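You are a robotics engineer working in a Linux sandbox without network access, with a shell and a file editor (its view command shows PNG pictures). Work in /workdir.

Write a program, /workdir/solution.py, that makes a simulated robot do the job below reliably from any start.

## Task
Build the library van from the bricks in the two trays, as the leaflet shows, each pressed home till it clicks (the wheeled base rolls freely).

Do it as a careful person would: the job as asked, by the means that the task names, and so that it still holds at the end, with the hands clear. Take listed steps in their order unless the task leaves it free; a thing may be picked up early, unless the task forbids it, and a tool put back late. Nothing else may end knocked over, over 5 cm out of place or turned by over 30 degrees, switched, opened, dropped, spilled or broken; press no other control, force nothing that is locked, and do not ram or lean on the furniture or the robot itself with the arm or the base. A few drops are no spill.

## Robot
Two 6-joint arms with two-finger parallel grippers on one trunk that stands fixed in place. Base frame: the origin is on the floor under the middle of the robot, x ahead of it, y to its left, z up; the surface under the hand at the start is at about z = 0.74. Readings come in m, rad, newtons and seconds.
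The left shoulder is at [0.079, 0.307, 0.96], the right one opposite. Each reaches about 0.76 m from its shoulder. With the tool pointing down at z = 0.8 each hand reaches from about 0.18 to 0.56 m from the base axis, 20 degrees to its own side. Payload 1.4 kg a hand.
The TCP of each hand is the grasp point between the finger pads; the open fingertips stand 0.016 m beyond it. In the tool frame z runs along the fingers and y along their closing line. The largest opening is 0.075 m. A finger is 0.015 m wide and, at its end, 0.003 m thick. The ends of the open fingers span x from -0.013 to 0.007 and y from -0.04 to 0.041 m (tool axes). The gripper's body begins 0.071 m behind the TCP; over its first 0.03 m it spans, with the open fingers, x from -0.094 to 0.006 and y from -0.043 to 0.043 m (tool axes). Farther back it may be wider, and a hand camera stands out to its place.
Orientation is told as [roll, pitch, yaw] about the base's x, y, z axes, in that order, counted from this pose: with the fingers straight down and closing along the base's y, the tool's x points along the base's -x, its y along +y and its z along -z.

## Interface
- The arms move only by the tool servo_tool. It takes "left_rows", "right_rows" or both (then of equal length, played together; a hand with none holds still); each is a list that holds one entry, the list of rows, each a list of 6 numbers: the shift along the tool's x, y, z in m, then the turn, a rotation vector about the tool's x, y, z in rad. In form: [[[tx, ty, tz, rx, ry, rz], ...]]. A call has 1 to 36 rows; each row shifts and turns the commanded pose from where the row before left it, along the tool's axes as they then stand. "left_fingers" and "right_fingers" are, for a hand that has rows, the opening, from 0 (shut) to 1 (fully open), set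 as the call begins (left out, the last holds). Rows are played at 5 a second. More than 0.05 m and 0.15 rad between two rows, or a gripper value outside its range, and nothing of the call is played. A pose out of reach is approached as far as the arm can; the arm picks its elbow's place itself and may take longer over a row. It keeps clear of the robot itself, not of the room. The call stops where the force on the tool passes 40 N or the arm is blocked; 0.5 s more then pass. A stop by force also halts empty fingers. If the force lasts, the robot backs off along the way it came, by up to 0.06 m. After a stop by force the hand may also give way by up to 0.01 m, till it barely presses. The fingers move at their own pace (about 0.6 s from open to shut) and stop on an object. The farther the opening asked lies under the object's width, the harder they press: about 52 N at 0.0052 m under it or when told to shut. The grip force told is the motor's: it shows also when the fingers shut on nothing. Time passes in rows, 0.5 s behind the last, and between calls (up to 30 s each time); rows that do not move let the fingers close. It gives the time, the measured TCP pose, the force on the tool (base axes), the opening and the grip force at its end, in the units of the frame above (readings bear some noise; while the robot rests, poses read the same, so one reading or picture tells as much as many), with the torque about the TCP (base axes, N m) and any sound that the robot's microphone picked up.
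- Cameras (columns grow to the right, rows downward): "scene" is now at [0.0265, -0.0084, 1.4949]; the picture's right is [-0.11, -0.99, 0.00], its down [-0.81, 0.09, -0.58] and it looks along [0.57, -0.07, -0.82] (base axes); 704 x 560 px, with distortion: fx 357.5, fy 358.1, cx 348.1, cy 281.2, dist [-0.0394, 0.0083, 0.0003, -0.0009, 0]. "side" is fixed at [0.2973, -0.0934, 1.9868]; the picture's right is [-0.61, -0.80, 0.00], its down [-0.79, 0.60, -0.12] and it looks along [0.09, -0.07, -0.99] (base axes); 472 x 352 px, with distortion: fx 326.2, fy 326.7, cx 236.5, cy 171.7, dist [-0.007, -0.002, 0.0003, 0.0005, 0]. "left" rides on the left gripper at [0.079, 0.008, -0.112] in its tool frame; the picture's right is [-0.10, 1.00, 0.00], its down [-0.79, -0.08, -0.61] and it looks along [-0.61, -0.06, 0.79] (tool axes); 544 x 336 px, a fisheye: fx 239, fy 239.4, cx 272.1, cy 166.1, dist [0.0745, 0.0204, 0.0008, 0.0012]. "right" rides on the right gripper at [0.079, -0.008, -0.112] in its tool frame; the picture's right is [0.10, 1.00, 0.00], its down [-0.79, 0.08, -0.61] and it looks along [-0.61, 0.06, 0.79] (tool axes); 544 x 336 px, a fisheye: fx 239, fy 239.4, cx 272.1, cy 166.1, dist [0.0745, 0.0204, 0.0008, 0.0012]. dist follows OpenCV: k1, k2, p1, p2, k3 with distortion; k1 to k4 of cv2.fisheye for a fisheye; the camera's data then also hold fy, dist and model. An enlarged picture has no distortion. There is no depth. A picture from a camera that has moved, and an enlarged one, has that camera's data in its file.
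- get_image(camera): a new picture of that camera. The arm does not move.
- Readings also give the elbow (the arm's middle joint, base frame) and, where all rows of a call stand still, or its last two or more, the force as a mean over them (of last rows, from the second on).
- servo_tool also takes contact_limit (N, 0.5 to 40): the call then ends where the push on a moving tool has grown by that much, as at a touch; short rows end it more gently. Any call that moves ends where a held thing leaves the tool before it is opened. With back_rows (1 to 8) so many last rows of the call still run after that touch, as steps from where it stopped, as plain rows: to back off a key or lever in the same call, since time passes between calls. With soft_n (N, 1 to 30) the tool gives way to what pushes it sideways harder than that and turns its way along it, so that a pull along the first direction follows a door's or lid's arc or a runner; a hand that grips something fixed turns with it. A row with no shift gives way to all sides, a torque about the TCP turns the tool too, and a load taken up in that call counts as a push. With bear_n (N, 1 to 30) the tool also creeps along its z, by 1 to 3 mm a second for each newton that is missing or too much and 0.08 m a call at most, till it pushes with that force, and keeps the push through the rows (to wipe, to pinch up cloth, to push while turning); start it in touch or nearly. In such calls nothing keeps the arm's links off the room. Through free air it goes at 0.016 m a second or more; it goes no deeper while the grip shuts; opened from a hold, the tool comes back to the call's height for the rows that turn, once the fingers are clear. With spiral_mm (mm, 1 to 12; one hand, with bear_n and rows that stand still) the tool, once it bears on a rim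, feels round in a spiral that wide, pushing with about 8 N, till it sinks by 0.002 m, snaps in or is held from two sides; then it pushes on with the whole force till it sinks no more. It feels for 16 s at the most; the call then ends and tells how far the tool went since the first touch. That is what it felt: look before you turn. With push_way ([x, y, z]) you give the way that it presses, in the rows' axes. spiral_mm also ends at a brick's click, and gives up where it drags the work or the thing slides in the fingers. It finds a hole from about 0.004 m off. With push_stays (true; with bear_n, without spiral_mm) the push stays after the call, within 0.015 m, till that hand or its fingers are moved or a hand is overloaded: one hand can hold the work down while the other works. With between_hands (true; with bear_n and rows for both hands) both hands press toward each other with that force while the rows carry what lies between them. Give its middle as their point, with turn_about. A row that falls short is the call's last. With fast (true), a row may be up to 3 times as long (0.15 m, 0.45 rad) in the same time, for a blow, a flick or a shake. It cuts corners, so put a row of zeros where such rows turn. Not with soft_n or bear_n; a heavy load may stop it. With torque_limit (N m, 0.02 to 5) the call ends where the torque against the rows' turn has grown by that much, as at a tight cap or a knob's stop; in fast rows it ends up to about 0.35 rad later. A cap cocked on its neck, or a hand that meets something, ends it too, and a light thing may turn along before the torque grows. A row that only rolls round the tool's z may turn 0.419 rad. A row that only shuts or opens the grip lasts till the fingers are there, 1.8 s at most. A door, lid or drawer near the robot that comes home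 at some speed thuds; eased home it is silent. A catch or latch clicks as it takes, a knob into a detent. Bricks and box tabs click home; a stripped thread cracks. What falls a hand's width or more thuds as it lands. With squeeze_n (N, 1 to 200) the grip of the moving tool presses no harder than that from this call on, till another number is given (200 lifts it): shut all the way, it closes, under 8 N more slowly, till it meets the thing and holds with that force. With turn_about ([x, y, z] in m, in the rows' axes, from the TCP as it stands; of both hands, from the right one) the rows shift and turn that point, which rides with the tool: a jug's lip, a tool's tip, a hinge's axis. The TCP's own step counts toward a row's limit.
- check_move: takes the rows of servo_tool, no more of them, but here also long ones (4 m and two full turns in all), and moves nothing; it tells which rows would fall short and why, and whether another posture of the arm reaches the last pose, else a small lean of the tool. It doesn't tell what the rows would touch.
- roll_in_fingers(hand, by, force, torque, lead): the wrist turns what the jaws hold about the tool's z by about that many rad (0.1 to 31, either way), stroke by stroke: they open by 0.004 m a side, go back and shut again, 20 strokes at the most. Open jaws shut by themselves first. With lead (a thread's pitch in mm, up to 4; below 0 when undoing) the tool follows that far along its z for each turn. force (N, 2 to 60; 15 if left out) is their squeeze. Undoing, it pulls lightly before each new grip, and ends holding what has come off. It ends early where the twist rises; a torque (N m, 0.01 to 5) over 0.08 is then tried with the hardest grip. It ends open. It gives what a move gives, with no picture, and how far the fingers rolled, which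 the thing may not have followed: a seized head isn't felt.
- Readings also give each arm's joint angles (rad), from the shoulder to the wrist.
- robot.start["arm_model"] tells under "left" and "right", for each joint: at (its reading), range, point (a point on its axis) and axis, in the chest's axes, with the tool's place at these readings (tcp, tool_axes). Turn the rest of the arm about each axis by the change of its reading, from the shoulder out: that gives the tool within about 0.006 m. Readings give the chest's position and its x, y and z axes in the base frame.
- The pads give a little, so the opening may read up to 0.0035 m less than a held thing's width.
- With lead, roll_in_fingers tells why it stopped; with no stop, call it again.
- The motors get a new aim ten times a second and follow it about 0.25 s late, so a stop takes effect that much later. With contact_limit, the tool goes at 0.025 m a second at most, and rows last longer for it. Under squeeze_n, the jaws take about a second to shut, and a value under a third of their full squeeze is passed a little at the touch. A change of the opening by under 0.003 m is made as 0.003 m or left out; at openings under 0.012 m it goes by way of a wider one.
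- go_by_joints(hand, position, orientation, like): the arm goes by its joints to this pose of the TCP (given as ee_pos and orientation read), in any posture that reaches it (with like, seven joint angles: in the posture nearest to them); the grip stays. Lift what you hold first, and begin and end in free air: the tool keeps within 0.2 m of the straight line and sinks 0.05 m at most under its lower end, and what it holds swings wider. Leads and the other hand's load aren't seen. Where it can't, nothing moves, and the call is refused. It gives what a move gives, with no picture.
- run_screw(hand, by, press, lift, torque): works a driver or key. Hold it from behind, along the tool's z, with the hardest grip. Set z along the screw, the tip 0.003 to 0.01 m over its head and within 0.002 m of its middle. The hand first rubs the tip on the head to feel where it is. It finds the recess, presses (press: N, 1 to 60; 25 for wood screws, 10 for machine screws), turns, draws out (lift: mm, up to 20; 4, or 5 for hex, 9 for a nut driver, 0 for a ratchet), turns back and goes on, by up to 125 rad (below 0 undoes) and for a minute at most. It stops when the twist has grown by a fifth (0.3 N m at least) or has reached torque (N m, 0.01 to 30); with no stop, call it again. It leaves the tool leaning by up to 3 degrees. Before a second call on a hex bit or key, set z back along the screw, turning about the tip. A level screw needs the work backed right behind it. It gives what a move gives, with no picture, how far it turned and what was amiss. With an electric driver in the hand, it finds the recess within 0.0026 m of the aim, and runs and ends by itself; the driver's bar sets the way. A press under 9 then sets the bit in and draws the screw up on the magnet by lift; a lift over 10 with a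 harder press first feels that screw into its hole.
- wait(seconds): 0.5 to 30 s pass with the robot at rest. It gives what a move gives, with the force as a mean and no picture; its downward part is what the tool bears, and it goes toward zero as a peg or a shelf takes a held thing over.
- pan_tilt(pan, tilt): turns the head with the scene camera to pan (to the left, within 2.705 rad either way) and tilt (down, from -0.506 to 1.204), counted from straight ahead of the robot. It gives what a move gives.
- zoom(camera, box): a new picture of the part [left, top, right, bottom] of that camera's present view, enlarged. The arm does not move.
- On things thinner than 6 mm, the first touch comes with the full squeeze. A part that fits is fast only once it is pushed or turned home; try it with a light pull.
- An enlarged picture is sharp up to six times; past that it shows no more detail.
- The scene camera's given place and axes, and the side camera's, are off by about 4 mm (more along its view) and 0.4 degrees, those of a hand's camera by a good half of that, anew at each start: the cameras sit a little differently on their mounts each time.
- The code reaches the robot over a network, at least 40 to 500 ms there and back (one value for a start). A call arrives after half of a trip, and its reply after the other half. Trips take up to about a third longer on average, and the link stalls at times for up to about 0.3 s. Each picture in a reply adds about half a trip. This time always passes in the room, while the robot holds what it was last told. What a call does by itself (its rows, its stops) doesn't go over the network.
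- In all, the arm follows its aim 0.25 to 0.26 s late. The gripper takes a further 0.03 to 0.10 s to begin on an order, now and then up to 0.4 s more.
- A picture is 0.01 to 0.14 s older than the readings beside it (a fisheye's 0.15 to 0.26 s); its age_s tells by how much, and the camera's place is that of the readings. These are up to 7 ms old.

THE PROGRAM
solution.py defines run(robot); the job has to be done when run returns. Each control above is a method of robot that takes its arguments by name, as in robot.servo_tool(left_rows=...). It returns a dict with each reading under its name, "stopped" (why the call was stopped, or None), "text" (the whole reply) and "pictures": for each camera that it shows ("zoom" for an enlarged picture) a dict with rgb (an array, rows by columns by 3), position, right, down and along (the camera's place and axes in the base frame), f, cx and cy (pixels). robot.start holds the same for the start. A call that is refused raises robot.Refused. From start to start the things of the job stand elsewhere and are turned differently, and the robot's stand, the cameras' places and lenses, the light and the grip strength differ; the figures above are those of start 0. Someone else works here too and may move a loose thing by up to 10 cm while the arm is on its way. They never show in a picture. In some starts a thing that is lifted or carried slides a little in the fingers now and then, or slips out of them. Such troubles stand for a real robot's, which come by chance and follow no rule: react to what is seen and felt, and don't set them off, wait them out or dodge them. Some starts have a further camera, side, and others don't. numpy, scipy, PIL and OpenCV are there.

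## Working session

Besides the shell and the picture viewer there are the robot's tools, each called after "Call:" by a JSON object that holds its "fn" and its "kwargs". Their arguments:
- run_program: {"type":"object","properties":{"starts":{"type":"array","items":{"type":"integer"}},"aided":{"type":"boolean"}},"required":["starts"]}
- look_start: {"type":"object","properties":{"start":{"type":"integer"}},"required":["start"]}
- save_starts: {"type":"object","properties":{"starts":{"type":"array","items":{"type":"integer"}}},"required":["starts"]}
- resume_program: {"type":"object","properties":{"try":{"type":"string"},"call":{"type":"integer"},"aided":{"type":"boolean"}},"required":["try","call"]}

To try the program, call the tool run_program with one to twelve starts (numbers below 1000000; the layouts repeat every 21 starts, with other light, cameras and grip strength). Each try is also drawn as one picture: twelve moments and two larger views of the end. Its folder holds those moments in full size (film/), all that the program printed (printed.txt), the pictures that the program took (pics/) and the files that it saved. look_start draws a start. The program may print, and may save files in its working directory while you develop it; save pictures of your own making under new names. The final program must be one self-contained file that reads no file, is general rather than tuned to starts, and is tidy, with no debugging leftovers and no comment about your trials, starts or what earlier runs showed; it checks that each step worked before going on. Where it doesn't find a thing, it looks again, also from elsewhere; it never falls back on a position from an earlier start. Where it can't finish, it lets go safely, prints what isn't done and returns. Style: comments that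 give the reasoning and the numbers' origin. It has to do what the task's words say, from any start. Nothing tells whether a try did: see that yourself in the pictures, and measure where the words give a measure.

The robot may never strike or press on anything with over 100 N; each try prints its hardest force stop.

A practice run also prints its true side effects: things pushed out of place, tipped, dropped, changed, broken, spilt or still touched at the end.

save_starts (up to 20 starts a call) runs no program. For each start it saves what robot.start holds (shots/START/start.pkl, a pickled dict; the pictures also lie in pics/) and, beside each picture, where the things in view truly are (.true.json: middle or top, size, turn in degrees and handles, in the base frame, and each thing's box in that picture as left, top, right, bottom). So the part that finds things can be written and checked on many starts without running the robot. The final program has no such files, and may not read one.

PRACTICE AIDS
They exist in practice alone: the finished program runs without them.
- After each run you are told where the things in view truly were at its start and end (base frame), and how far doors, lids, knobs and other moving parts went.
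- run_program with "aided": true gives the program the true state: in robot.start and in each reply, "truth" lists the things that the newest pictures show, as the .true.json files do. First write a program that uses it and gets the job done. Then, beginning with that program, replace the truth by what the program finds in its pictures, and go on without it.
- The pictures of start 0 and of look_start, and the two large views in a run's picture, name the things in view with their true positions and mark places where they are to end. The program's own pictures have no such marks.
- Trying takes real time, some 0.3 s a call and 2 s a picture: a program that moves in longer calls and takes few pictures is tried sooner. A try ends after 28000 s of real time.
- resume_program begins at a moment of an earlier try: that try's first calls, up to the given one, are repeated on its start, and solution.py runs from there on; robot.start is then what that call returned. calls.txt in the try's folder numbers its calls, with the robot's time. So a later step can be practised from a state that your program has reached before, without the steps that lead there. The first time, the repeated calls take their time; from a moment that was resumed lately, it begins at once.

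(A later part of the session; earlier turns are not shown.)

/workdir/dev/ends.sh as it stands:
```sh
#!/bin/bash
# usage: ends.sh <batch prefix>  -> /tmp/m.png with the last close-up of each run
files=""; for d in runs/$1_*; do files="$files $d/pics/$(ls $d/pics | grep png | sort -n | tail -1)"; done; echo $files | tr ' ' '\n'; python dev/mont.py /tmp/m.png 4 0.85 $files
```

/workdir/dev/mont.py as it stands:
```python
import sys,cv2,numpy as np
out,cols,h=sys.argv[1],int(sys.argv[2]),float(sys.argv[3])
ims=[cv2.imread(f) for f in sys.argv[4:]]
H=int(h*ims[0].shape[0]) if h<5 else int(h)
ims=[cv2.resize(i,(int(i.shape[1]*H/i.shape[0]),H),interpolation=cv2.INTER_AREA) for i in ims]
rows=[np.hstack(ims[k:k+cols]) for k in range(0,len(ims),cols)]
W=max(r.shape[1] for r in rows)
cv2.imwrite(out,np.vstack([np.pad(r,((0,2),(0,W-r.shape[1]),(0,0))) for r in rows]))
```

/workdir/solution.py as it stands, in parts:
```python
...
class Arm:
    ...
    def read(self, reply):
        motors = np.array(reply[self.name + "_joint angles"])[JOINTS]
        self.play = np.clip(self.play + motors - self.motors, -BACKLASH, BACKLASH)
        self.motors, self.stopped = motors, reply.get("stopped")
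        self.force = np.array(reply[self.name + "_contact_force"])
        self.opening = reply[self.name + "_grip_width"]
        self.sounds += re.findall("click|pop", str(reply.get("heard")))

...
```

Call:
{"fn": "run_program", "kwargs": {"starts": [246,247,248,249,250,251,252,253,254,258,260,264]}}

```text
start 246: the program ran to its end; ended at 2491 s after 1264 calls; force stops 0; side effects: none; picture: runs/077_start246/film.png
truly, at the start (base frame, m): black wheeled base middle [0.501, -0.014, 0.758], turned 97.0 degrees; teal two-by-four brick middle [0.554, -0.399, 0.758], turned -80.0 degrees; teal two-by-four brick middle [0.458, -0.516, 0.752], turned -46.0 degrees; teal two-by-four brick middle [0.385, -0.017, 0.752], turned 161.0 degrees; teal two-by-four sloped brick middle [0.29, 0.009, 0.752], turned 41.0 degrees; red one-by-two brick middle [0.413, 0.537, 0.752], turned 32.0 degrees; yellow one-by-two brick middle [0.539, 0.334, 0.758], turned -73.0 degrees; blue one-by-two brick middle [0.429, 0.236, 0.758], turned 133.0 degrees; green one-by-two brick middle [0.346, -0.084, 0.752], turned 67.0 degrees; purple one-by-two brick middle [0.556, -0.303, 0.758], turned -98.0 degrees; orange one-by-two brick middle [0.29, 0.181, 0.752], turned -5.0 degrees; white one-by-two window frame middle [0.442, -0.263, 0.767], turned -164.0 degrees; white one-by-two window frame middle [0.41, -0.091, 0.761], turned -106.0 degrees; white one-by-four window frame middle [0.406, -0.406, 0.767], turned -42.0 degrees; white one-by-four window frame middle [0.481, -0.376, 0.767], turned 98.0 degrees; teal two-by-four building plate middle [0.571, 0.468, 0.745], turned -8.0 degrees
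truly, at the end (base frame, m): black wheeled base middle [0.326, 0.054, 0.758], turned 51.0 degrees; teal two-by-four brick middle [0.337, 0.067, 0.784], turned 141.0 degrees; teal two-by-four brick middle [0.319, 0.019, 0.784], turned -129.0 degrees; teal two-by-four brick middle [0.294, 0.04, 0.784], turned -129.0 degrees; teal two-by-four sloped brick middle [0.357, 0.092, 0.784], turned 51.0 degrees; red one-by-two brick middle [0.301, 0.023, 0.803], turned -39.0 degrees; yellow one-by-two brick middle [0.311, 0.036, 0.803], turned -39.0 degrees; blue one-by-two brick middle [0.321, 0.048, 0.803], turned 141.0 degrees; green one-by-two brick middle [0.301, 0.023, 0.822], turned 141.0 degrees; purple one-by-two brick middle [0.311, 0.036, 0.822], turned 142.0 degrees; orange one-by-two brick middle [0.321, 0.048, 0.822], turned 142.0 degrees; white one-by-two window frame middle [0.318, 0.082, 0.813], turned 51.0 degrees; white one-by-two window frame middle [0.355, 0.052, 0.813], turned 51.0 degrees; white one-by-four window frame middle [0.352, 0.086, 0.813], turned -39.0 degrees; white one-by-four window frame middle [0.291, 0.011, 0.813], turned 141.0 degrees; teal two-by-four building plate middle [0.319, 0.019, 0.835], turned -129.0 degrees

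start 247: the program ran to its end; ended at 2504 s after 1344 calls; force stops 0; side effects: none; picture: runs/077_start247/film.png
truly, at the start (base frame, m): black wheeled base middle [0.534, -0.041, 0.758], turned 73.0 degrees; teal two-by-four brick middle [0.604, -0.231, 0.752], turned 96.0 degrees; teal two-by-four brick middle [0.444, -0.198, 0.752], turned 51.0 degrees; teal two-by-four brick middle [0.453, 0.207, 0.758], turned 64.0 degrees; teal two-by-four sloped brick middle [0.664, -0.168, 0.752], turned -172.0 degrees; red one-by-two brick middle [0.659, 0.029, 0.752], turned 22.0 degrees; yellow one-by-two brick middle [0.403, 0.125, 0.758], turned 164.0 degrees; blue one-by-two brick middle [0.635, 0.195, 0.758], turned -94.0 degrees; green one-by-two brick middle [0.539, -0.519, 0.758], turned 91.0 degrees; purple one-by-two brick middle [0.359, -0.108, 0.752], turned -73.0 degrees; orange one-by-two brick middle [0.491, 0.429, 0.752], turned 44.0 degrees; white one-by-two window frame middle [0.411, -0.518, 0.767], turned -171.0 degrees; white one-by-two window frame middle [0.646, -0.387, 0.767], turned 82.0 degrees; white one-by-four window frame middle [0.521, -0.18, 0.761], turned -148.0 degrees; white one-by-four window frame middle [0.342, -0.207, 0.761], turned 172.0 degrees; teal two-by-four building plate middle [0.316, 0.139, 0.745], turned 81.0 degrees
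truly, at the end (base frame, m): black wheeled base middle [0.422, -0.183, 0.758], turned 111.0 degrees; teal two-by-four brick middle [0.416, -0.168, 0.784], turned -159.0 degrees; teal two-by-four brick middle [0.418, -0.218, 0.784], turned -69.0 degrees; teal two-by-four brick middle [0.448, -0.207, 0.784], turned 111.0 degrees; teal two-by-four sloped brick middle [0.405, -0.138, 0.784], turned 111.0 degrees; red one-by-two brick middle [0.436, -0.22, 0.803], turned 21.0 degrees; yellow one-by-two brick middle [0.43, -0.205, 0.803], turned 21.0 degrees; blue one-by-two brick middle [0.424, -0.19, 0.803], turned 20.0 degrees; green one-by-two brick middle [0.436, -0.22, 0.822], turned 21.0 degrees; purple one-by-two brick middle [0.43, -0.205, 0.822], turned 21.0 degrees; orange one-by-two brick middle [0.424, -0.19, 0.822], turned 20.0 degrees; white one-by-two window frame middle [0.394, -0.176, 0.812], turned -69.0 degrees; white one-by-two window frame middle [0.438, -0.159, 0.812], turned -69.0 degrees; white one-by-four window frame middle [0.441, -0.235, 0.812], turned -159.0 degrees; white one-by-four window frame middle [0.408, -0.145, 0.813], turned -159.0 degrees; teal two-by-four building plate middle [0.448, -0.207, 0.835], turned -69.0 degrees
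Starting the step anew: the orange round 1x1 is not where it was.

start 248: the program ran to its end; ended at 2126 s after 1200 calls; force stops 1, the hardest at 40 N; side effects: none; picture: runs/077_start248/film.png
truly, at the start (base frame, m): black wheeled base middle [0.456, 0.005, 0.758], turned -3.0 degrees; teal two-by-four brick middle [0.503, -0.228, 0.758], turned 6.0 degrees; teal two-by-four brick middle [0.581, -0.481, 0.752], turned -29.0 degrees; teal two-by-four brick middle [0.424, 0.101, 0.752], turned -8.0 degrees; teal two-by-four sloped brick middle [0.343, -0.093, 0.752], turned 106.0 degrees; red one-by-two brick middle [0.452, 0.208, 0.758], turned -121.0 degrees; yellow one-by-two brick middle [0.284, 0.349, 0.752], turned -91.0 degrees; blue one-by-two brick middle [0.343, 0.36, 0.758], turned 78.0 degrees; green one-by-two brick middle [0.263, -0.306, 0.752], turned -52.0 degrees; purple one-by-two brick middle [0.517, -0.118, 0.752], turned 53.0 degrees; orange one-by-two brick middle [0.283, 0.247, 0.752], turned -56.0 degrees; white one-by-two window frame middle [0.456, -0.519, 0.761], turned 107.0 degrees; white one-by-two window frame middle [0.566, -0.293, 0.767], turned 4.0 degrees; white one-by-four window frame middle [0.275, -0.221, 0.761], turned 159.0 degrees; white one-by-four window frame middle [0.323, 0.091, 0.761], turned -72.0 degrees; teal two-by-four building plate middle [0.569, 0.391, 0.751], turned -53.0 degrees
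truly, at the end (base frame, m): black wheeled base middle [0.336, -0.053, 0.758], turned -51.0 degrees; teal two-by-four brick middle [0.303, -0.038, 0.784], turned -51.0 degrees; teal two-by-four brick middle [0.346, -0.065, 0.784], turned 39.0 degrees; teal two-by-four brick middle [0.328, -0.018, 0.784], turned -51.0 degrees; teal two-by-four sloped brick middle [0.367, -0.09, 0.784], turned -51.0 degrees; red one-by-two brick middle [0.311, -0.022, 0.803], turned -141.0 degrees; yellow one-by-two brick middle [0.321, -0.034, 0.803], turned 39.0 degrees; blue one-by-two brick middle [0.331, -0.046, 0.803], turned -141.0 degrees; green one-by-two brick middle [0.311, -0.022, 0.822], turned -141.0 degrees; purple one-by-two brick middle [0.321, -0.034, 0.822], turned -141.0 degrees; orange one-by-two brick middle [0.331, -0.046, 0.822], turned 40.0 degrees; white one-by-two window frame middle [0.328, -0.08, 0.813], turned 130.0 degrees; white one-by-two window frame middle [0.365, -0.05, 0.812], turned -50.0 degrees; white one-by-four window frame middle [0.362, -0.084, 0.813], turned 40.0 degrees; white one-by-four window frame middle [0.301, -0.009, 0.813], turned -141.0 degrees; teal two-by-four building plate middle [0.304, -0.038, 0.835], turned -51.0 degrees
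Starting the step anew: the purple brick 1x2 lies elsewhere than was thought.

start 249: the program ran to its end; ended at 2333 s after 1209 calls; force stops 0; side effects: none; picture: runs/077_start249/film.png
truly, at the start (base frame, m): black wheeled base middle [0.504, 0.009, 0.758], turned -73.0 degrees; teal two-by-four brick middle [0.477, -0.391, 0.758], turned -175.0 degrees; teal two-by-four brick middle [0.373, -0.088, 0.752], turned -139.0 degrees; teal two-by-four brick middle [0.4, 0.046, 0.752], turned -68.0 degrees; teal two-by-four sloped brick middle [0.285, -0.014, 0.752], turned -99.0 degrees; red one-by-two brick middle [0.619, 0.04, 0.752], turned 91.0 degrees; yellow one-by-two brick middle [0.333, 0.365, 0.758], turned -56.0 degrees; blue one-by-two brick middle [0.377, 0.155, 0.752], turned -127.0 degrees; green one-by-two brick middle [0.555, -0.336, 0.758], turned -135.0 degrees; purple one-by-two brick middle [0.425, -0.264, 0.758], turned -150.0 degrees; orange one-by-two brick middle [0.368, 0.255, 0.758], turned 17.0 degrees; white one-by-two window frame middle [0.656, -0.01, 0.761], turned 64.0 degrees; white one-by-two window frame middle [0.548, -0.4, 0.767], turned 87.0 degrees; white one-by-four window frame middle [0.565, -0.207, 0.767], turned -6.0 degrees; white one-by-four window frame middle [0.379, -0.03, 0.761], turned -1.0 degrees; teal two-by-four building plate middle [0.646, 0.542, 0.745], turned 147.0 degrees
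truly, at the end (base frame, m): black wheeled base middle [0.348, 0.108, 0.758], turned -124.0 degrees; teal two-by-four brick middle [0.357, 0.122, 0.784], turned -34.0 degrees; teal two-by-four brick middle [0.344, 0.073, 0.784], turned -124.0 degrees; teal two-by-four brick middle [0.317, 0.091, 0.784], turned 56.0 degrees; teal two-by-four sloped brick middle [0.375, 0.148, 0.784], turned 56.0 degrees; red one-by-two brick middle [0.326, 0.075, 0.803], turned 146.0 degrees; yellow one-by-two brick middle [0.335, 0.088, 0.803], turned -34.0 degrees; blue one-by-two brick middle [0.344, 0.102, 0.803], turned -34.0 degrees; green one-by-two brick middle [0.326, 0.075, 0.822], turned 146.0 degrees; purple one-by-two brick middle [0.335, 0.088, 0.822], turned -34.0 degrees; orange one-by-two brick middle [0.344, 0.102, 0.822], turned 146.0 degrees; white one-by-two window frame middle [0.377, 0.108, 0.813], turned 56.0 degrees; white one-by-two window frame middle [0.337, 0.135, 0.813], turned 56.0 degrees; white one-by-four window frame middle [0.317, 0.062, 0.813], turned 146.0 degrees; white one-by-four window frame middle [0.371, 0.141, 0.813], turned 146.0 degrees; teal two-by-four building plate middle [0.344, 0.073, 0.835], turned 56.0 degrees
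Starting the step anew: the teal brick 2x4 is not where it was.

start 250: the program ran to its end; ended at 3595 s after 1616 calls; force stops 0; side effects: none; picture: runs/077_start250/film.png
truly, at the start (base frame, m): black wheeled base middle [0.55, -0.121, 0.758], turned -151.0 degrees; teal two-by-four brick middle [0.445, -0.599, 0.752], turned -154.0 degrees; teal two-by-four brick middle [0.363, -0.159, 0.752], turned -97.0 degrees; teal two-by-four brick middle [0.643, 0.401, 0.752], turned 25.0 degrees; teal two-by-four sloped brick middle [0.496, -0.387, 0.758], turned -163.0 degrees; red one-by-two brick middle [0.28, -0.001, 0.752], turned 160.0 degrees; yellow one-by-two brick middle [0.431, 0.157, 0.758], turned -107.0 degrees; blue one-by-two brick middle [0.574, 0.287, 0.758], turned 58.0 degrees; green one-by-two brick middle [0.571, -0.401, 0.758], turned -67.0 degrees; purple one-by-two brick middle [0.572, -0.334, 0.758], turned -126.0 degrees; orange one-by-two brick middle [0.433, 0.088, 0.758], turned -8.0 degrees; white one-by-two window frame middle [0.334, -0.523, 0.767], turned 171.0 degrees; white one-by-two window frame middle [0.407, -0.414, 0.767], turned 136.0 degrees; white one-by-four window frame middle [0.454, -0.23, 0.761], turned 24.0 degrees; white one-by-four window frame middle [0.294, -0.203, 0.761], turned 56.0 degrees; teal two-by-four building plate middle [0.556, 0.184, 0.751], turned 122.0 degrees
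truly, at the end (base frame, m): black wheeled base middle [0.39, -0.159, 0.758], turned 113.0 degrees; teal two-by-four brick middle [0.393, -0.123, 0.784], turned 113.0 degrees; teal two-by-four brick middle [0.363, -0.135, 0.784], turned 113.0 degrees; teal two-by-four brick middle [0.396, -0.173, 0.784], turned 23.0 degrees; teal two-by-four sloped brick middle [0.409, -0.203, 0.784], turned -67.0 degrees; red one-by-two brick middle [0.375, -0.122, 0.803], turned -157.0 degrees; yellow one-by-two brick middle [0.381, -0.136, 0.803], turned -157.0 degrees; blue one-by-two brick middle [0.387, -0.151, 0.803], turned 23.0 degrees; green one-by-two brick middle [0.375, -0.122, 0.822], turned 23.0 degrees; purple one-by-two brick middle [0.381, -0.137, 0.822], turned 23.0 degrees; orange one-by-two brick middle [0.387, -0.151, 0.822], turned 23.0 degrees; white one-by-two window frame middle [0.418, -0.164, 0.812], turned 113.0 degrees; white one-by-two window frame middle [0.374, -0.183, 0.813], turned 113.0 degrees; white one-by-four window frame middle [0.406, -0.195, 0.813], turned 23.0 degrees; white one-by-four window frame middle [0.369, -0.107, 0.813], turned 23.0 degrees; teal two-by-four building plate middle [0.393, -0.123, 0.835], turned -67.0 degrees
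Starting the step anew: the teal plate 2x4 is not where it was.
Starting the step anew: the purple brick 1x2 has to be taken in another way.
The yellow slope 2x2 at (-3, 0) has given no click of its own, but it has been pressed and sits flush.

start 251: the program ran to its end; ended at 2712 s after 1383 calls; force stops 0; side effects: none; picture: runs/077_start251/film.png
truly, at the start (base frame, m): black wheeled base middle [0.496, 0.027, 0.758], turned -176.0 degrees; teal two-by-four brick middle [0.35, -0.466, 0.752], turned -52.0 degrees; teal two-by-four brick middle [0.445, -0.197, 0.758], turned -44.0 degrees; teal two-by-four brick middle [0.373, 0.301, 0.758], turned -109.0 degrees; teal two-by-four sloped brick middle [0.475, 0.136, 0.752], turned 27.0 degrees; red one-by-two brick middle [0.578, 0.25, 0.758], turned -120.0 degrees; yellow one-by-two brick middle [0.405, 0.111, 0.752], turned 30.0 degrees; blue one-by-two brick middle [0.532, 0.234, 0.758], turned -166.0 degrees; green one-by-two brick middle [0.469, -0.33, 0.758], turned -46.0 degrees; purple one-by-two brick middle [0.344, -0.085, 0.752], turned 79.0 degrees; orange one-by-two brick middle [0.408, 0.429, 0.758], turned 27.0 degrees; white one-by-two window frame middle [0.428, -0.27, 0.767], turned -104.0 degrees; white one-by-two window frame middle [0.356, -0.24, 0.767], turned 76.0 degrees; white one-by-four window frame middle [0.612, -0.227, 0.767], turned -136.0 degrees; white one-by-four window frame middle [0.336, 0.039, 0.761], turned 23.0 degrees; teal two-by-four building plate middle [0.563, 0.549, 0.745], turned -95.0 degrees
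truly, at the end (base frame, m): black wheeled base middle [0.344, 0.076, 0.758], turned -125.0 degrees; teal two-by-four brick middle [0.339, 0.041, 0.784], turned 55.0 degrees; teal two-by-four brick middle [0.353, 0.09, 0.784], turned 145.0 degrees; teal two-by-four brick middle [0.313, 0.059, 0.784], turned -125.0 degrees; teal two-by-four sloped brick middle [0.371, 0.116, 0.784], turned 55.0 degrees; red one-by-two brick middle [0.322, 0.043, 0.803], turned -35.0 degrees; yellow one-by-two brick middle [0.331, 0.057, 0.803], turned 145.0 degrees; blue one-by-two brick middle [0.34, 0.07, 0.803], turned 145.0 degrees; green one-by-two brick middle [0.322, 0.043, 0.822], turned 145.0 degrees; purple one-by-two brick middle [0.331, 0.057, 0.822], turned 146.0 degrees; orange one-by-two brick middle [0.34, 0.07, 0.822], turned 146.0 degrees; white one-by-two window frame middle [0.373, 0.076, 0.813], turned -124.0 degrees; white one-by-two window frame middle [0.334, 0.103, 0.813], turned 55.0 degrees; white one-by-four window frame middle [0.312, 0.03, 0.812], turned 145.0 degrees; white one-by-four window frame middle [0.367, 0.109, 0.812], turned 145.0 degrees; teal two-by-four building plate middle [0.339, 0.041, 0.835], turned -125.0 degrees
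Starting the step anew: the teal slope 2x4 is not where it was.
Starting the step anew: the left hand does not get to the white plate 3x4.

start 252: the program ran to its end; ended at 2839 s after 1347 calls; force stops 0; side effects: none; picture: runs/077_start252/film.png
truly, at the start (base frame, m): black wheeled base middle [0.611, -0.098, 0.758], turned 94.0 degrees; teal two-by-four brick middle [0.582, -0.46, 0.758], turned 59.0 degrees; teal two-by-four brick middle [0.58, -0.373, 0.758], turned -9.0 degrees; teal two-by-four brick middle [0.625, 0.245, 0.758], turned -83.0 degrees; teal two-by-four sloped brick middle [0.401, -0.141, 0.752], turned 25.0 degrees; red one-by-two brick middle [0.523, 0.302, 0.758], turned -158.0 degrees; yellow one-by-two brick middle [0.516, 0.121, 0.758], turned 61.0 degrees; blue one-by-two brick middle [0.63, 0.037, 0.752], turned -172.0 degrees; green one-by-two brick middle [0.489, -0.436, 0.758], turned 102.0 degrees; purple one-by-two brick middle [0.352, -0.217, 0.752], turned -141.0 degrees; orange one-by-two brick middle [0.387, 0.195, 0.758], turned -40.0 degrees; white one-by-two window frame middle [0.425, 0.003, 0.761], turned 48.0 degrees; white one-by-two window frame middle [0.364, -0.58, 0.761], turned 34.0 degrees; white one-by-four window frame middle [0.526, -0.212, 0.761], turned 90.0 degrees; white one-by-four window frame middle [0.33, -0.471, 0.761], turned -45.0 degrees; teal two-by-four building plate middle [0.393, 0.423, 0.745], turned 144.0 degrees
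truly, at the end (base frame, m): black wheeled base middle [0.417, -0.187, 0.758], turned 108.0 degrees; teal two-by-four brick middle [0.442, -0.213, 0.784], turned -72.0 degrees; teal two-by-four brick middle [0.411, -0.223, 0.784], turned 108.0 degrees; teal two-by-four brick middle [0.412, -0.172, 0.784], turned 18.0 degrees; teal two-by-four sloped brick middle [0.402, -0.142, 0.784], turned 108.0 degrees; red one-by-two brick middle [0.429, -0.226, 0.803], turned -162.0 degrees; yellow one-by-two brick middle [0.424, -0.21, 0.803], turned 18.0 degrees; blue one-by-two brick middle [0.419, -0.195, 0.803], turned -162.0 degrees; green one-by-two brick middle [0.429, -0.226, 0.822], turned -162.0 degrees; purple one-by-two brick middle [0.424, -0.21, 0.822], turned 18.0 degrees; orange one-by-two brick middle [0.419, -0.195, 0.822], turned -162.0 degrees; white one-by-two window frame middle [0.435, -0.165, 0.813], turned -72.0 degrees; white one-by-two window frame middle [0.389, -0.18, 0.813], turned 108.0 degrees; white one-by-four window frame middle [0.434, -0.241, 0.813], turned 18.0 degrees; white one-by-four window frame middle [0.405, -0.149, 0.813], turned 18.0 degrees; teal two-by-four building plate middle [0.442, -0.213, 0.835], turned 108.0 degrees
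Starting the step anew: the teal slope 2x4 lies elsewhere than was thought.
Starting the step anew: the teal plate 2x4 has slid too far in the fingers.

start 253: the program ran to its end; ended at 2361 s after 1368 calls; force stops 0; side effects: none; picture: runs/077_start253/film.png
truly, at the start (base frame, m): black wheeled base middle [0.48, -0.037, 0.758], turned 158.0 degrees; teal two-by-four brick middle [0.669, -0.353, 0.758], turned 177.0 degrees; teal two-by-four brick middle [0.476, -0.413, 0.758], turned 104.0 degrees; teal two-by-four brick middle [0.644, -0.049, 0.752], turned -73.0 degrees; teal two-by-four sloped brick middle [0.352, -0.147, 0.752], turned -48.0 degrees; red one-by-two brick middle [0.576, 0.06, 0.752], turned 20.0 degrees; yellow one-by-two brick middle [0.703, 0.364, 0.752], turned -130.0 degrees; blue one-by-two brick middle [0.592, 0.158, 0.758], turned 80.0 degrees; green one-by-two brick middle [0.641, -0.188, 0.752], turned -40.0 degrees; purple one-by-two brick middle [0.623, -0.421, 0.758], turned -64.0 degrees; orange one-by-two brick middle [0.366, 0.073, 0.752], turned 24.0 degrees; white one-by-two window frame middle [0.33, -0.334, 0.761], turned 108.0 degrees; white one-by-two window frame middle [0.337, -0.384, 0.761], turned -118.0 degrees; white one-by-four window frame middle [0.331, -0.242, 0.761], turned -89.0 degrees; white one-by-four window frame middle [0.437, -0.149, 0.761], turned 14.0 degrees; teal two-by-four building plate middle [0.549, 0.309, 0.751], turned -7.0 degrees
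truly, at the end (base frame, m): black wheeled base middle [0.398, -0.149, 0.758], turned -66.0 degrees; teal two-by-four brick middle [0.4, -0.113, 0.784], turned -66.0 degrees; teal two-by-four brick middle [0.371, -0.126, 0.784], turned -66.0 degrees; teal two-by-four brick middle [0.405, -0.163, 0.784], turned -156.0 degrees; teal two-by-four sloped brick middle [0.418, -0.192, 0.784], turned -66.0 degrees; red one-by-two brick middle [0.382, -0.112, 0.803], turned -156.0 degrees; yellow one-by-two brick middle [0.389, -0.127, 0.803], turned 24.0 degrees; blue one-by-two brick middle [0.395, -0.141, 0.803], turned -156.0 degrees; green one-by-two brick middle [0.382, -0.112, 0.822], turned -156.0 degrees; purple one-by-two brick middle [0.389, -0.127, 0.822], turned 24.0 degrees; orange one-by-two brick middle [0.395, -0.141, 0.822], turned -156.0 degrees; white one-by-two window frame middle [0.383, -0.173, 0.812], turned 114.0 degrees; white one-by-two window frame middle [0.427, -0.153, 0.812], turned 114.0 degrees; white one-by-four window frame middle [0.376, -0.098, 0.813], turned 24.0 degrees; white one-by-four window frame middle [0.415, -0.185, 0.813], turned -156.0 degrees; teal two-by-four building plate middle [0.4, -0.113, 0.835], turned 114.0 degrees
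Starting the step anew: the green brick 1x2 is not where it was.
Starting the step anew: the orange round 1x1 has to be taken in another way.

start 254: the program ran to its end; ended at 2226 s after 1227 calls; force stops 0; side effects: none; picture: runs/077_start254/film.png
truly, at the start (base frame, m): black wheeled base middle [0.463, 0.006, 0.758], turned -157.0 degrees; teal two-by-four brick middle [0.54, -0.123, 0.752], turned -123.0 degrees; teal two-by-four brick middle [0.298, -0.518, 0.752], turned 3.0 degrees; teal two-by-four brick middle [0.653, -0.009, 0.752], turned 72.0 degrees; teal two-by-four sloped brick middle [0.315, -0.09, 0.752], turned 2.0 degrees; red one-by-two brick middle [0.459, 0.25, 0.758], turned -22.0 degrees; yellow one-by-two brick middle [0.49, 0.477, 0.752], turned 81.0 degrees; blue one-by-two brick middle [0.435, 0.325, 0.758], turned -174.0 degrees; green one-by-two brick middle [0.436, -0.458, 0.752], turned -101.0 degrees; purple one-by-two brick middle [0.58, -0.036, 0.752], turned 76.0 degrees; orange one-by-two brick middle [0.333, 0.201, 0.758], turned -31.0 degrees; white one-by-two window frame middle [0.43, -0.092, 0.761], turned 16.0 degrees; white one-by-two window frame middle [0.324, -0.471, 0.761], turned 151.0 degrees; white one-by-four window frame middle [0.554, -0.286, 0.767], turned -86.0 degrees; white one-by-four window frame middle [0.386, -0.289, 0.767], turned 96.0 degrees; teal two-by-four building plate middle [0.581, 0.369, 0.751], turned 81.0 degrees
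truly, at the end (base frame, m): black wheeled base middle [0.334, 0.031, 0.758], turned -129.0 degrees; teal two-by-four brick middle [0.326, -0.004, 0.784], turned -129.0 degrees; teal two-by-four brick middle [0.301, 0.016, 0.784], turned -129.0 degrees; teal two-by-four brick middle [0.344, 0.043, 0.784], turned 141.0 degrees; teal two-by-four sloped brick middle [0.364, 0.068, 0.784], turned 51.0 degrees; red one-by-two brick middle [0.308, 0.0, 0.803], turned -40.0 degrees; yellow one-by-two brick middle [0.318, 0.012, 0.803], turned 141.0 degrees; blue one-by-two brick middle [0.329, 0.024, 0.803], turned -39.0 degrees; green one-by-two brick middle [0.308, 0.0, 0.822], turned -40.0 degrees; purple one-by-two brick middle [0.318, 0.012, 0.822], turned 141.0 degrees; orange one-by-two brick middle [0.329, 0.024, 0.822], turned -40.0 degrees; white one-by-two window frame middle [0.362, 0.028, 0.813], turned 51.0 degrees; white one-by-two window frame middle [0.325, 0.058, 0.813], turned 50.0 degrees; white one-by-four window frame middle [0.298, -0.013, 0.813], turned -39.0 degrees; white one-by-four window frame middle [0.359, 0.062, 0.813], turned 141.0 degrees; teal two-by-four building plate middle [0.326, -0.004, 0.835], turned 51.0 degrees

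start 258: the program ran to its end; ended at 2841 s after 1399 calls; force stops 0; side effects: none; picture: runs/077_start258/film.png
truly, at the start (base frame, m): black wheeled base middle [0.55, 0.068, 0.758], turned -93.0 degrees; teal two-by-four brick middle [0.699, 0.037, 0.752], turned -77.0 degrees; teal two-by-four brick middle [0.65, -0.321, 0.758], turned 53.0 degrees; teal two-by-four brick middle [0.581, 0.408, 0.758], turned 135.0 degrees; teal two-by-four sloped brick middle [0.544, -0.072, 0.752], turned 129.0 degrees; red one-by-two brick middle [0.661, 0.405, 0.758], turned 52.0 degrees; yellow one-by-two brick middle [0.355, 0.462, 0.752], turned -49.0 degrees; blue one-by-two brick middle [0.459, 0.34, 0.758], turned -21.0 degrees; green one-by-two brick middle [0.34, 0.017, 0.752], turned 177.0 degrees; purple one-by-two brick middle [0.39, -0.447, 0.752], turned -159.0 degrees; orange one-by-two brick middle [0.528, 0.222, 0.758], turned -163.0 degrees; white one-by-two window frame middle [0.448, -0.085, 0.761], turned -65.0 degrees; white one-by-two window frame middle [0.458, -0.289, 0.767], turned 128.0 degrees; white one-by-four window frame middle [0.358, -0.045, 0.761], turned -116.0 degrees; white one-by-four window frame middle [0.454, -0.004, 0.761], turned -123.0 degrees; teal two-by-four building plate middle [0.68, 0.314, 0.751], turned -178.0 degrees
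truly, at the end (base frame, m): black wheeled base middle [0.383, 0.105, 0.758], turned -121.0 degrees; teal two-by-four brick middle [0.391, 0.119, 0.784], turned -31.0 degrees; teal two-by-four brick middle [0.381, 0.07, 0.784], turned -121.0 degrees; teal two-by-four brick middle [0.353, 0.086, 0.784], turned 59.0 degrees; teal two-by-four sloped brick middle [0.408, 0.147, 0.784], turned 59.0 degrees; red one-by-two brick middle [0.363, 0.071, 0.803], turned -31.0 degrees; yellow one-by-two brick middle [0.371, 0.085, 0.803], turned -31.0 degrees; blue one-by-two brick middle [0.379, 0.099, 0.803], turned -31.0 degrees; green one-by-two brick middle [0.363, 0.071, 0.822], turned 149.0 degrees; purple one-by-two brick middle [0.371, 0.085, 0.822], turned -31.0 degrees; orange one-by-two brick middle [0.379, 0.099, 0.822], turned 149.0 degrees; white one-by-two window frame middle [0.412, 0.107, 0.813], turned 59.0 degrees; white one-by-two window frame middle [0.371, 0.131, 0.813], turned -121.0 degrees; white one-by-four window frame middle [0.404, 0.14, 0.813], turned -31.0 degrees; white one-by-four window frame middle [0.355, 0.057, 0.813], turned -31.0 degrees; teal two-by-four building plate middle [0.381, 0.07, 0.835], turned 59.0 degrees
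Starting the step anew: the green brick 1x2 is not where it was.
Starting the step anew: the teal brick 2x4 has to be taken in another way.
Starting the step anew: the left hand does not get to the white plate 3x4.

start 260: the program ran to its end; ended at 2913 s after 1666 calls; force stops 0; side effects: none; picture: runs/077_start260/film.png
truly, at the start (base frame, m): black wheeled base middle [0.58, 0.006, 0.758], turned 165.0 degrees; teal two-by-four brick middle [0.553, -0.528, 0.752], turned -28.0 degrees; teal two-by-four brick middle [0.646, -0.339, 0.758], turned -79.0 degrees; teal two-by-four brick middle [0.609, 0.338, 0.758], turned -76.0 degrees; teal two-by-four sloped brick middle [0.43, 0.005, 0.752], turned -179.0 degrees; red one-by-two brick middle [0.68, 0.4, 0.758], turned -156.0 degrees; yellow one-by-two brick middle [0.575, 0.253, 0.758], turned -77.0 degrees; blue one-by-two brick middle [0.374, 0.374, 0.752], turned 158.0 degrees; green one-by-two brick middle [0.432, -0.215, 0.758], turned 148.0 degrees; purple one-by-two brick middle [0.431, -0.354, 0.758], turned 78.0 degrees; orange one-by-two brick middle [0.56, 0.407, 0.758], turned 169.0 degrees; white one-by-two window frame middle [0.531, -0.088, 0.761], turned 141.0 degrees; white one-by-two window frame middle [0.361, -0.37, 0.761], turned 89.0 degrees; white one-by-four window frame middle [0.576, -0.32, 0.767], turned -174.0 degrees; white one-by-four window frame middle [0.701, 0.011, 0.761], turned -57.0 degrees; teal two-by-four building plate middle [0.595, 0.133, 0.745], turned -115.0 degrees
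truly, at the end (base frame, m): black wheeled base middle [0.466, -0.295, 0.764], turned -84.0 degrees; teal two-by-four brick middle [0.454, -0.328, 0.79], turned -84.0 degrees; teal two-by-four brick middle [0.464, -0.279, 0.79], turned -174.0 degrees; teal two-by-four brick middle [0.486, -0.325, 0.79], turned -84.0 degrees; teal two-by-four sloped brick middle [0.461, -0.247, 0.79], turned 96.0 degrees; red one-by-two brick middle [0.471, -0.334, 0.809], turned 7.0 degrees; yellow one-by-two brick middle [0.469, -0.318, 0.809], turned 6.0 degrees; blue one-by-two brick middle [0.467, -0.302, 0.809], turned 6.0 degrees; green one-by-two brick middle [0.471, -0.334, 0.828], turned -174.0 degrees; purple one-by-two brick middle [0.469, -0.318, 0.828], turned -174.0 degrees; orange one-by-two brick middle [0.467, -0.302, 0.828], turned -174.0 degrees; white one-by-two window frame middle [0.488, -0.276, 0.818], turned 97.0 degrees; white one-by-two window frame middle [0.441, -0.281, 0.819], turned -84.0 degrees; white one-by-four window frame middle [0.462, -0.255, 0.818], turned -173.0 degrees; white one-by-four window frame middle [0.473, -0.35, 0.818], turned -173.0 degrees; teal two-by-four building plate middle [0.486, -0.325, 0.841], turned 96.0 degrees
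Starting the step anew: the right arm was stopped: stopped in row 1 (right hand): the held thing left the tool; the commanded pose is now the measured one.
The white window 1x4 at (-3.5, 0) has given no click of its own, but it has been pressed and sits flush.
Starting the step anew: the left arm was stopped: stopped in row 27 (left hand): the held thing left the tool; the commanded pose is now the measured one.

start 264: the program ran to its end; ended at 2654 s after 1447 calls; force stops 0; side effects: none; picture: runs/077_start264/film.png
truly, at the start (base frame, m): black wheeled base middle [0.615, -0.06, 0.758], turned -74.0 degrees; teal two-by-four brick middle [0.47, -0.367, 0.758], turned -84.0 degrees; teal two-by-four brick middle [0.413, -0.126, 0.752], turned -147.0 degrees; teal two-by-four brick middle [0.334, 0.051, 0.752], turned -50.0 degrees; teal two-by-four sloped brick middle [0.37, -0.043, 0.752], turned -32.0 degrees; red one-by-two brick middle [0.456, 0.003, 0.752], turned -114.0 degrees; yellow one-by-two brick middle [0.421, 0.109, 0.758], turned 98.0 degrees; blue one-by-two brick middle [0.656, 0.096, 0.758], turned 176.0 degrees; green one-by-two brick middle [0.338, -0.338, 0.752], turned -48.0 degrees; purple one-by-two brick middle [0.628, -0.404, 0.758], turned -70.0 degrees; orange one-by-two brick middle [0.441, 0.412, 0.752], turned -121.0 degrees; white one-by-two window frame middle [0.336, -0.463, 0.761], turned 103.0 degrees; white one-by-two window frame middle [0.448, -0.464, 0.767], turned 150.0 degrees; white one-by-four window frame middle [0.475, -0.185, 0.761], turned -89.0 degrees; white one-by-four window frame middle [0.596, -0.305, 0.767], turned -119.0 degrees; teal two-by-four building plate middle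 [0.627, 0.223, 0.751], turned -94.0 degrees
truly, at the end (base frame, m): black wheeled base middle [0.414, -0.145, 0.758], turned -62.0 degrees; teal two-by-four brick middle [0.443, -0.166, 0.784], turned -62.0 degrees; teal two-by-four brick middle [0.414, -0.181, 0.784], turned -62.0 degrees; teal two-by-four brick middle [0.406, -0.131, 0.784], turned 28.0 degrees; teal two-by-four sloped brick middle [0.391, -0.102, 0.784], turned 118.0 degrees; red one-by-two brick middle [0.432, -0.18, 0.803], turned 28.0 degrees; yellow one-by-two brick middle [0.425, -0.166, 0.803], turned 28.0 degrees; blue one-by-two brick middle [0.417, -0.152, 0.803], turned -152.0 degrees; green one-by-two brick middle [0.432, -0.18, 0.822], turned 28.0 degrees; purple one-by-two brick middle [0.425, -0.166, 0.822], turned 28.0 degrees; orange one-by-two brick middle [0.417, -0.152, 0.822], turned 28.0 degrees; white one-by-two window frame middle [0.385, -0.142, 0.812], turned -62.0 degrees; white one-by-two window frame middle [0.427, -0.119, 0.812], turned -62.0 degrees; white one-by-four window frame middle [0.395, -0.109, 0.812], turned -152.0 degrees; white one-by-four window frame middle [0.44, -0.194, 0.813], turned -152.0 degrees; teal two-by-four building plate middle [0.443, -0.166, 0.835], turned 118.0 degrees
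Starting the step anew: the teal brick 2x4 lies elsewhere than was thought.
The blue brick 1x2 at (-0.5, 0) has given no click of its own, but it has been pressed and sits flush.
```

```bash
cd /workdir && cmp solution.py /tmp/solution_v13.py && echo same && python3 -c "import ast;ast.parse(open('solution.py').read());print('parses')" && timeout 60 bash dev/ends.sh 077; ls -la /tmp/m.png
```

```text
same
parses
runs/077_start246/pics/1331_zoom.png
runs/077_start247/pics/1412_zoom.png
runs/077_start248/pics/1266_zoom.png
runs/077_start249/pics/1266_zoom.png
runs/077_start250/pics/1689_zoom.png
runs/077_start251/pics/1451_zoom.png
runs/077_start252/pics/1409_zoom.png
runs/077_start253/pics/1435_zoom.png
runs/077_start254/pics/1292_zoom.png
runs/077_start258/pics/1462_zoom.png
runs/077_start260/pics/1737_zoom.png
runs/077_start264/pics/1517_zoom.png
-rw-r--r-- 1 agent agent 3421633 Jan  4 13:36 /tmp/m.png
```

View /tmp/m.png

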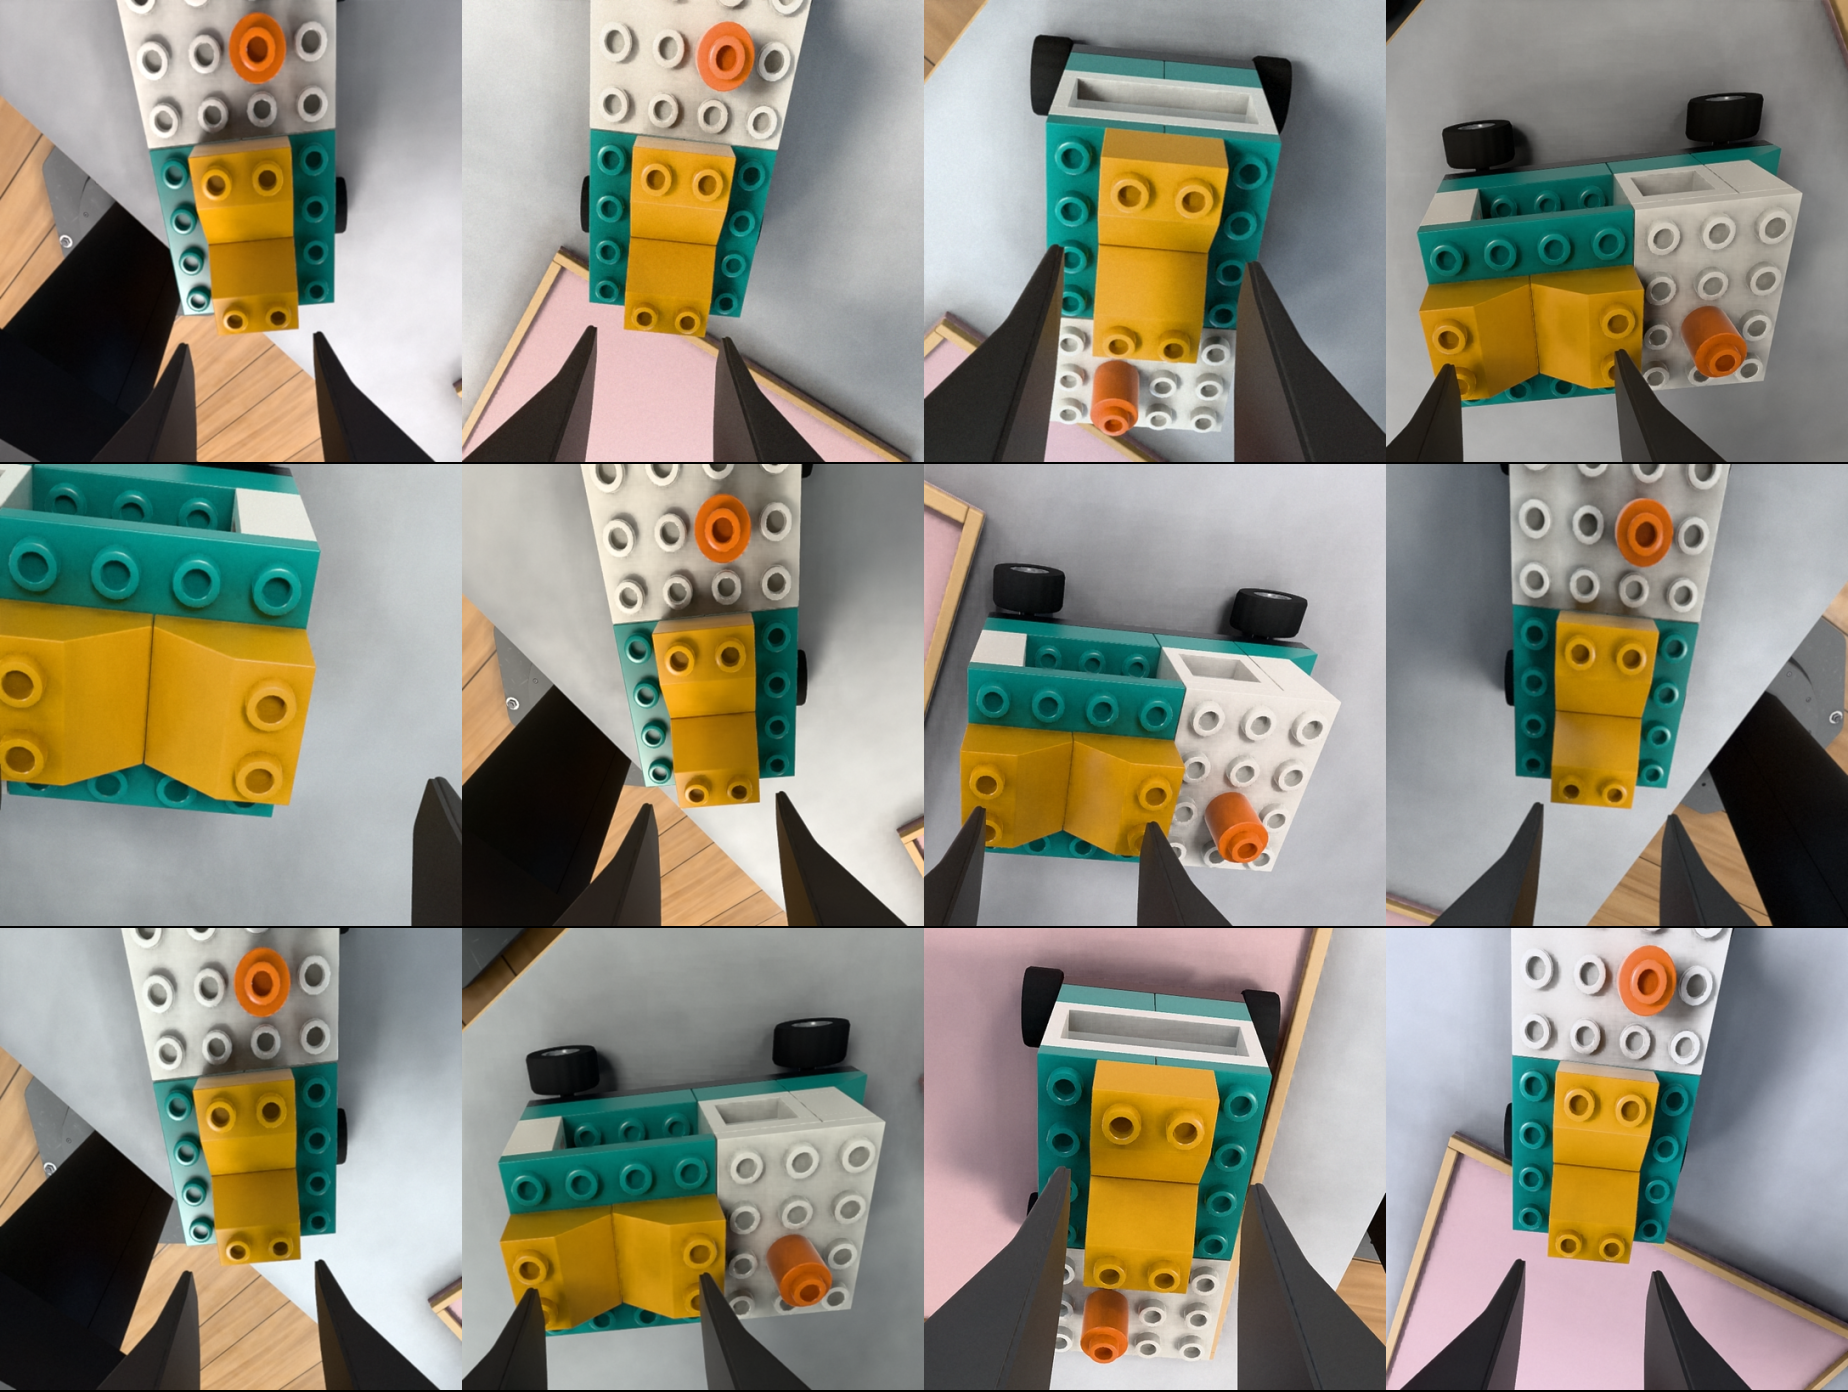

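```bash
cd /workdir/runs/077_start250 && ls . film | head -40; ls pics/*.png | tail -14; tail -15 printed.txt
python3 - <<'E'
import glob
from PIL import Image
fs=sorted(glob.glob('pics/*.png'),key=lambda f:int(f.split('/')[1].split('_')[0]))[-10:]+sorted(glob.glob('film/*'))[-2:]
M=Image.new('RGB',(4*460,3*460))
for i,f in enumerate(fs):
    try:
        im=Image.open(f).convert('RGB'); im.thumbnail((460,460)); M.paste(im,((i%4)*460,(i//4)*460))
    except Exception as e: print(f,e)
M.save('/tmp/m250.png'); print(fs)
E
```

```text
.:
calls.txt
film
film.png
pics
printed.txt
solution.py

film:
00_0s.png
01_81s.png
02_157s.png
03_326s.png
04_632s.png
05_962s.png
06_1192s.png
07_1635s.png
08_2236s.png
09_2910s.png
10_3227s.png
11_3595s.png
pics/971_zoom.png
pics/973_zoom.png
pics/975_zoom.png
pics/977_zoom.png
pics/981_zoom.png
pics/984_zoom.png
pics/985_zoom.png
pics/987_zoom.png
pics/989_zoom.png
pics/991_zoom.png
pics/993_zoom.png
pics/995_zoom.png
pics/997_zoom.png
pics/999_zoom.png
Starting the step anew: the teal plate 2x4 is not where it was.
Starting the step anew: the purple brick 1x2 has to be taken in another way.
The yellow slope 2x2 at (-3, 0) has given no click of its own, but it has been pressed and sits flush.
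['pics/1655_zoom.png', 'pics/1657_zoom.png', 'pics/1668_zoom.png', 'pics/1670_zoom.png', 'pics/1672_zoom.png', 'pics/1674_zoom.png', 'pics/1685_zoom.png', 'pics/1686_zoom.png', 'pics/1688_zoom.png', 'pics/1689_zoom.png', 'film/10_3227s.png', 'film/11_3595s.png']
```

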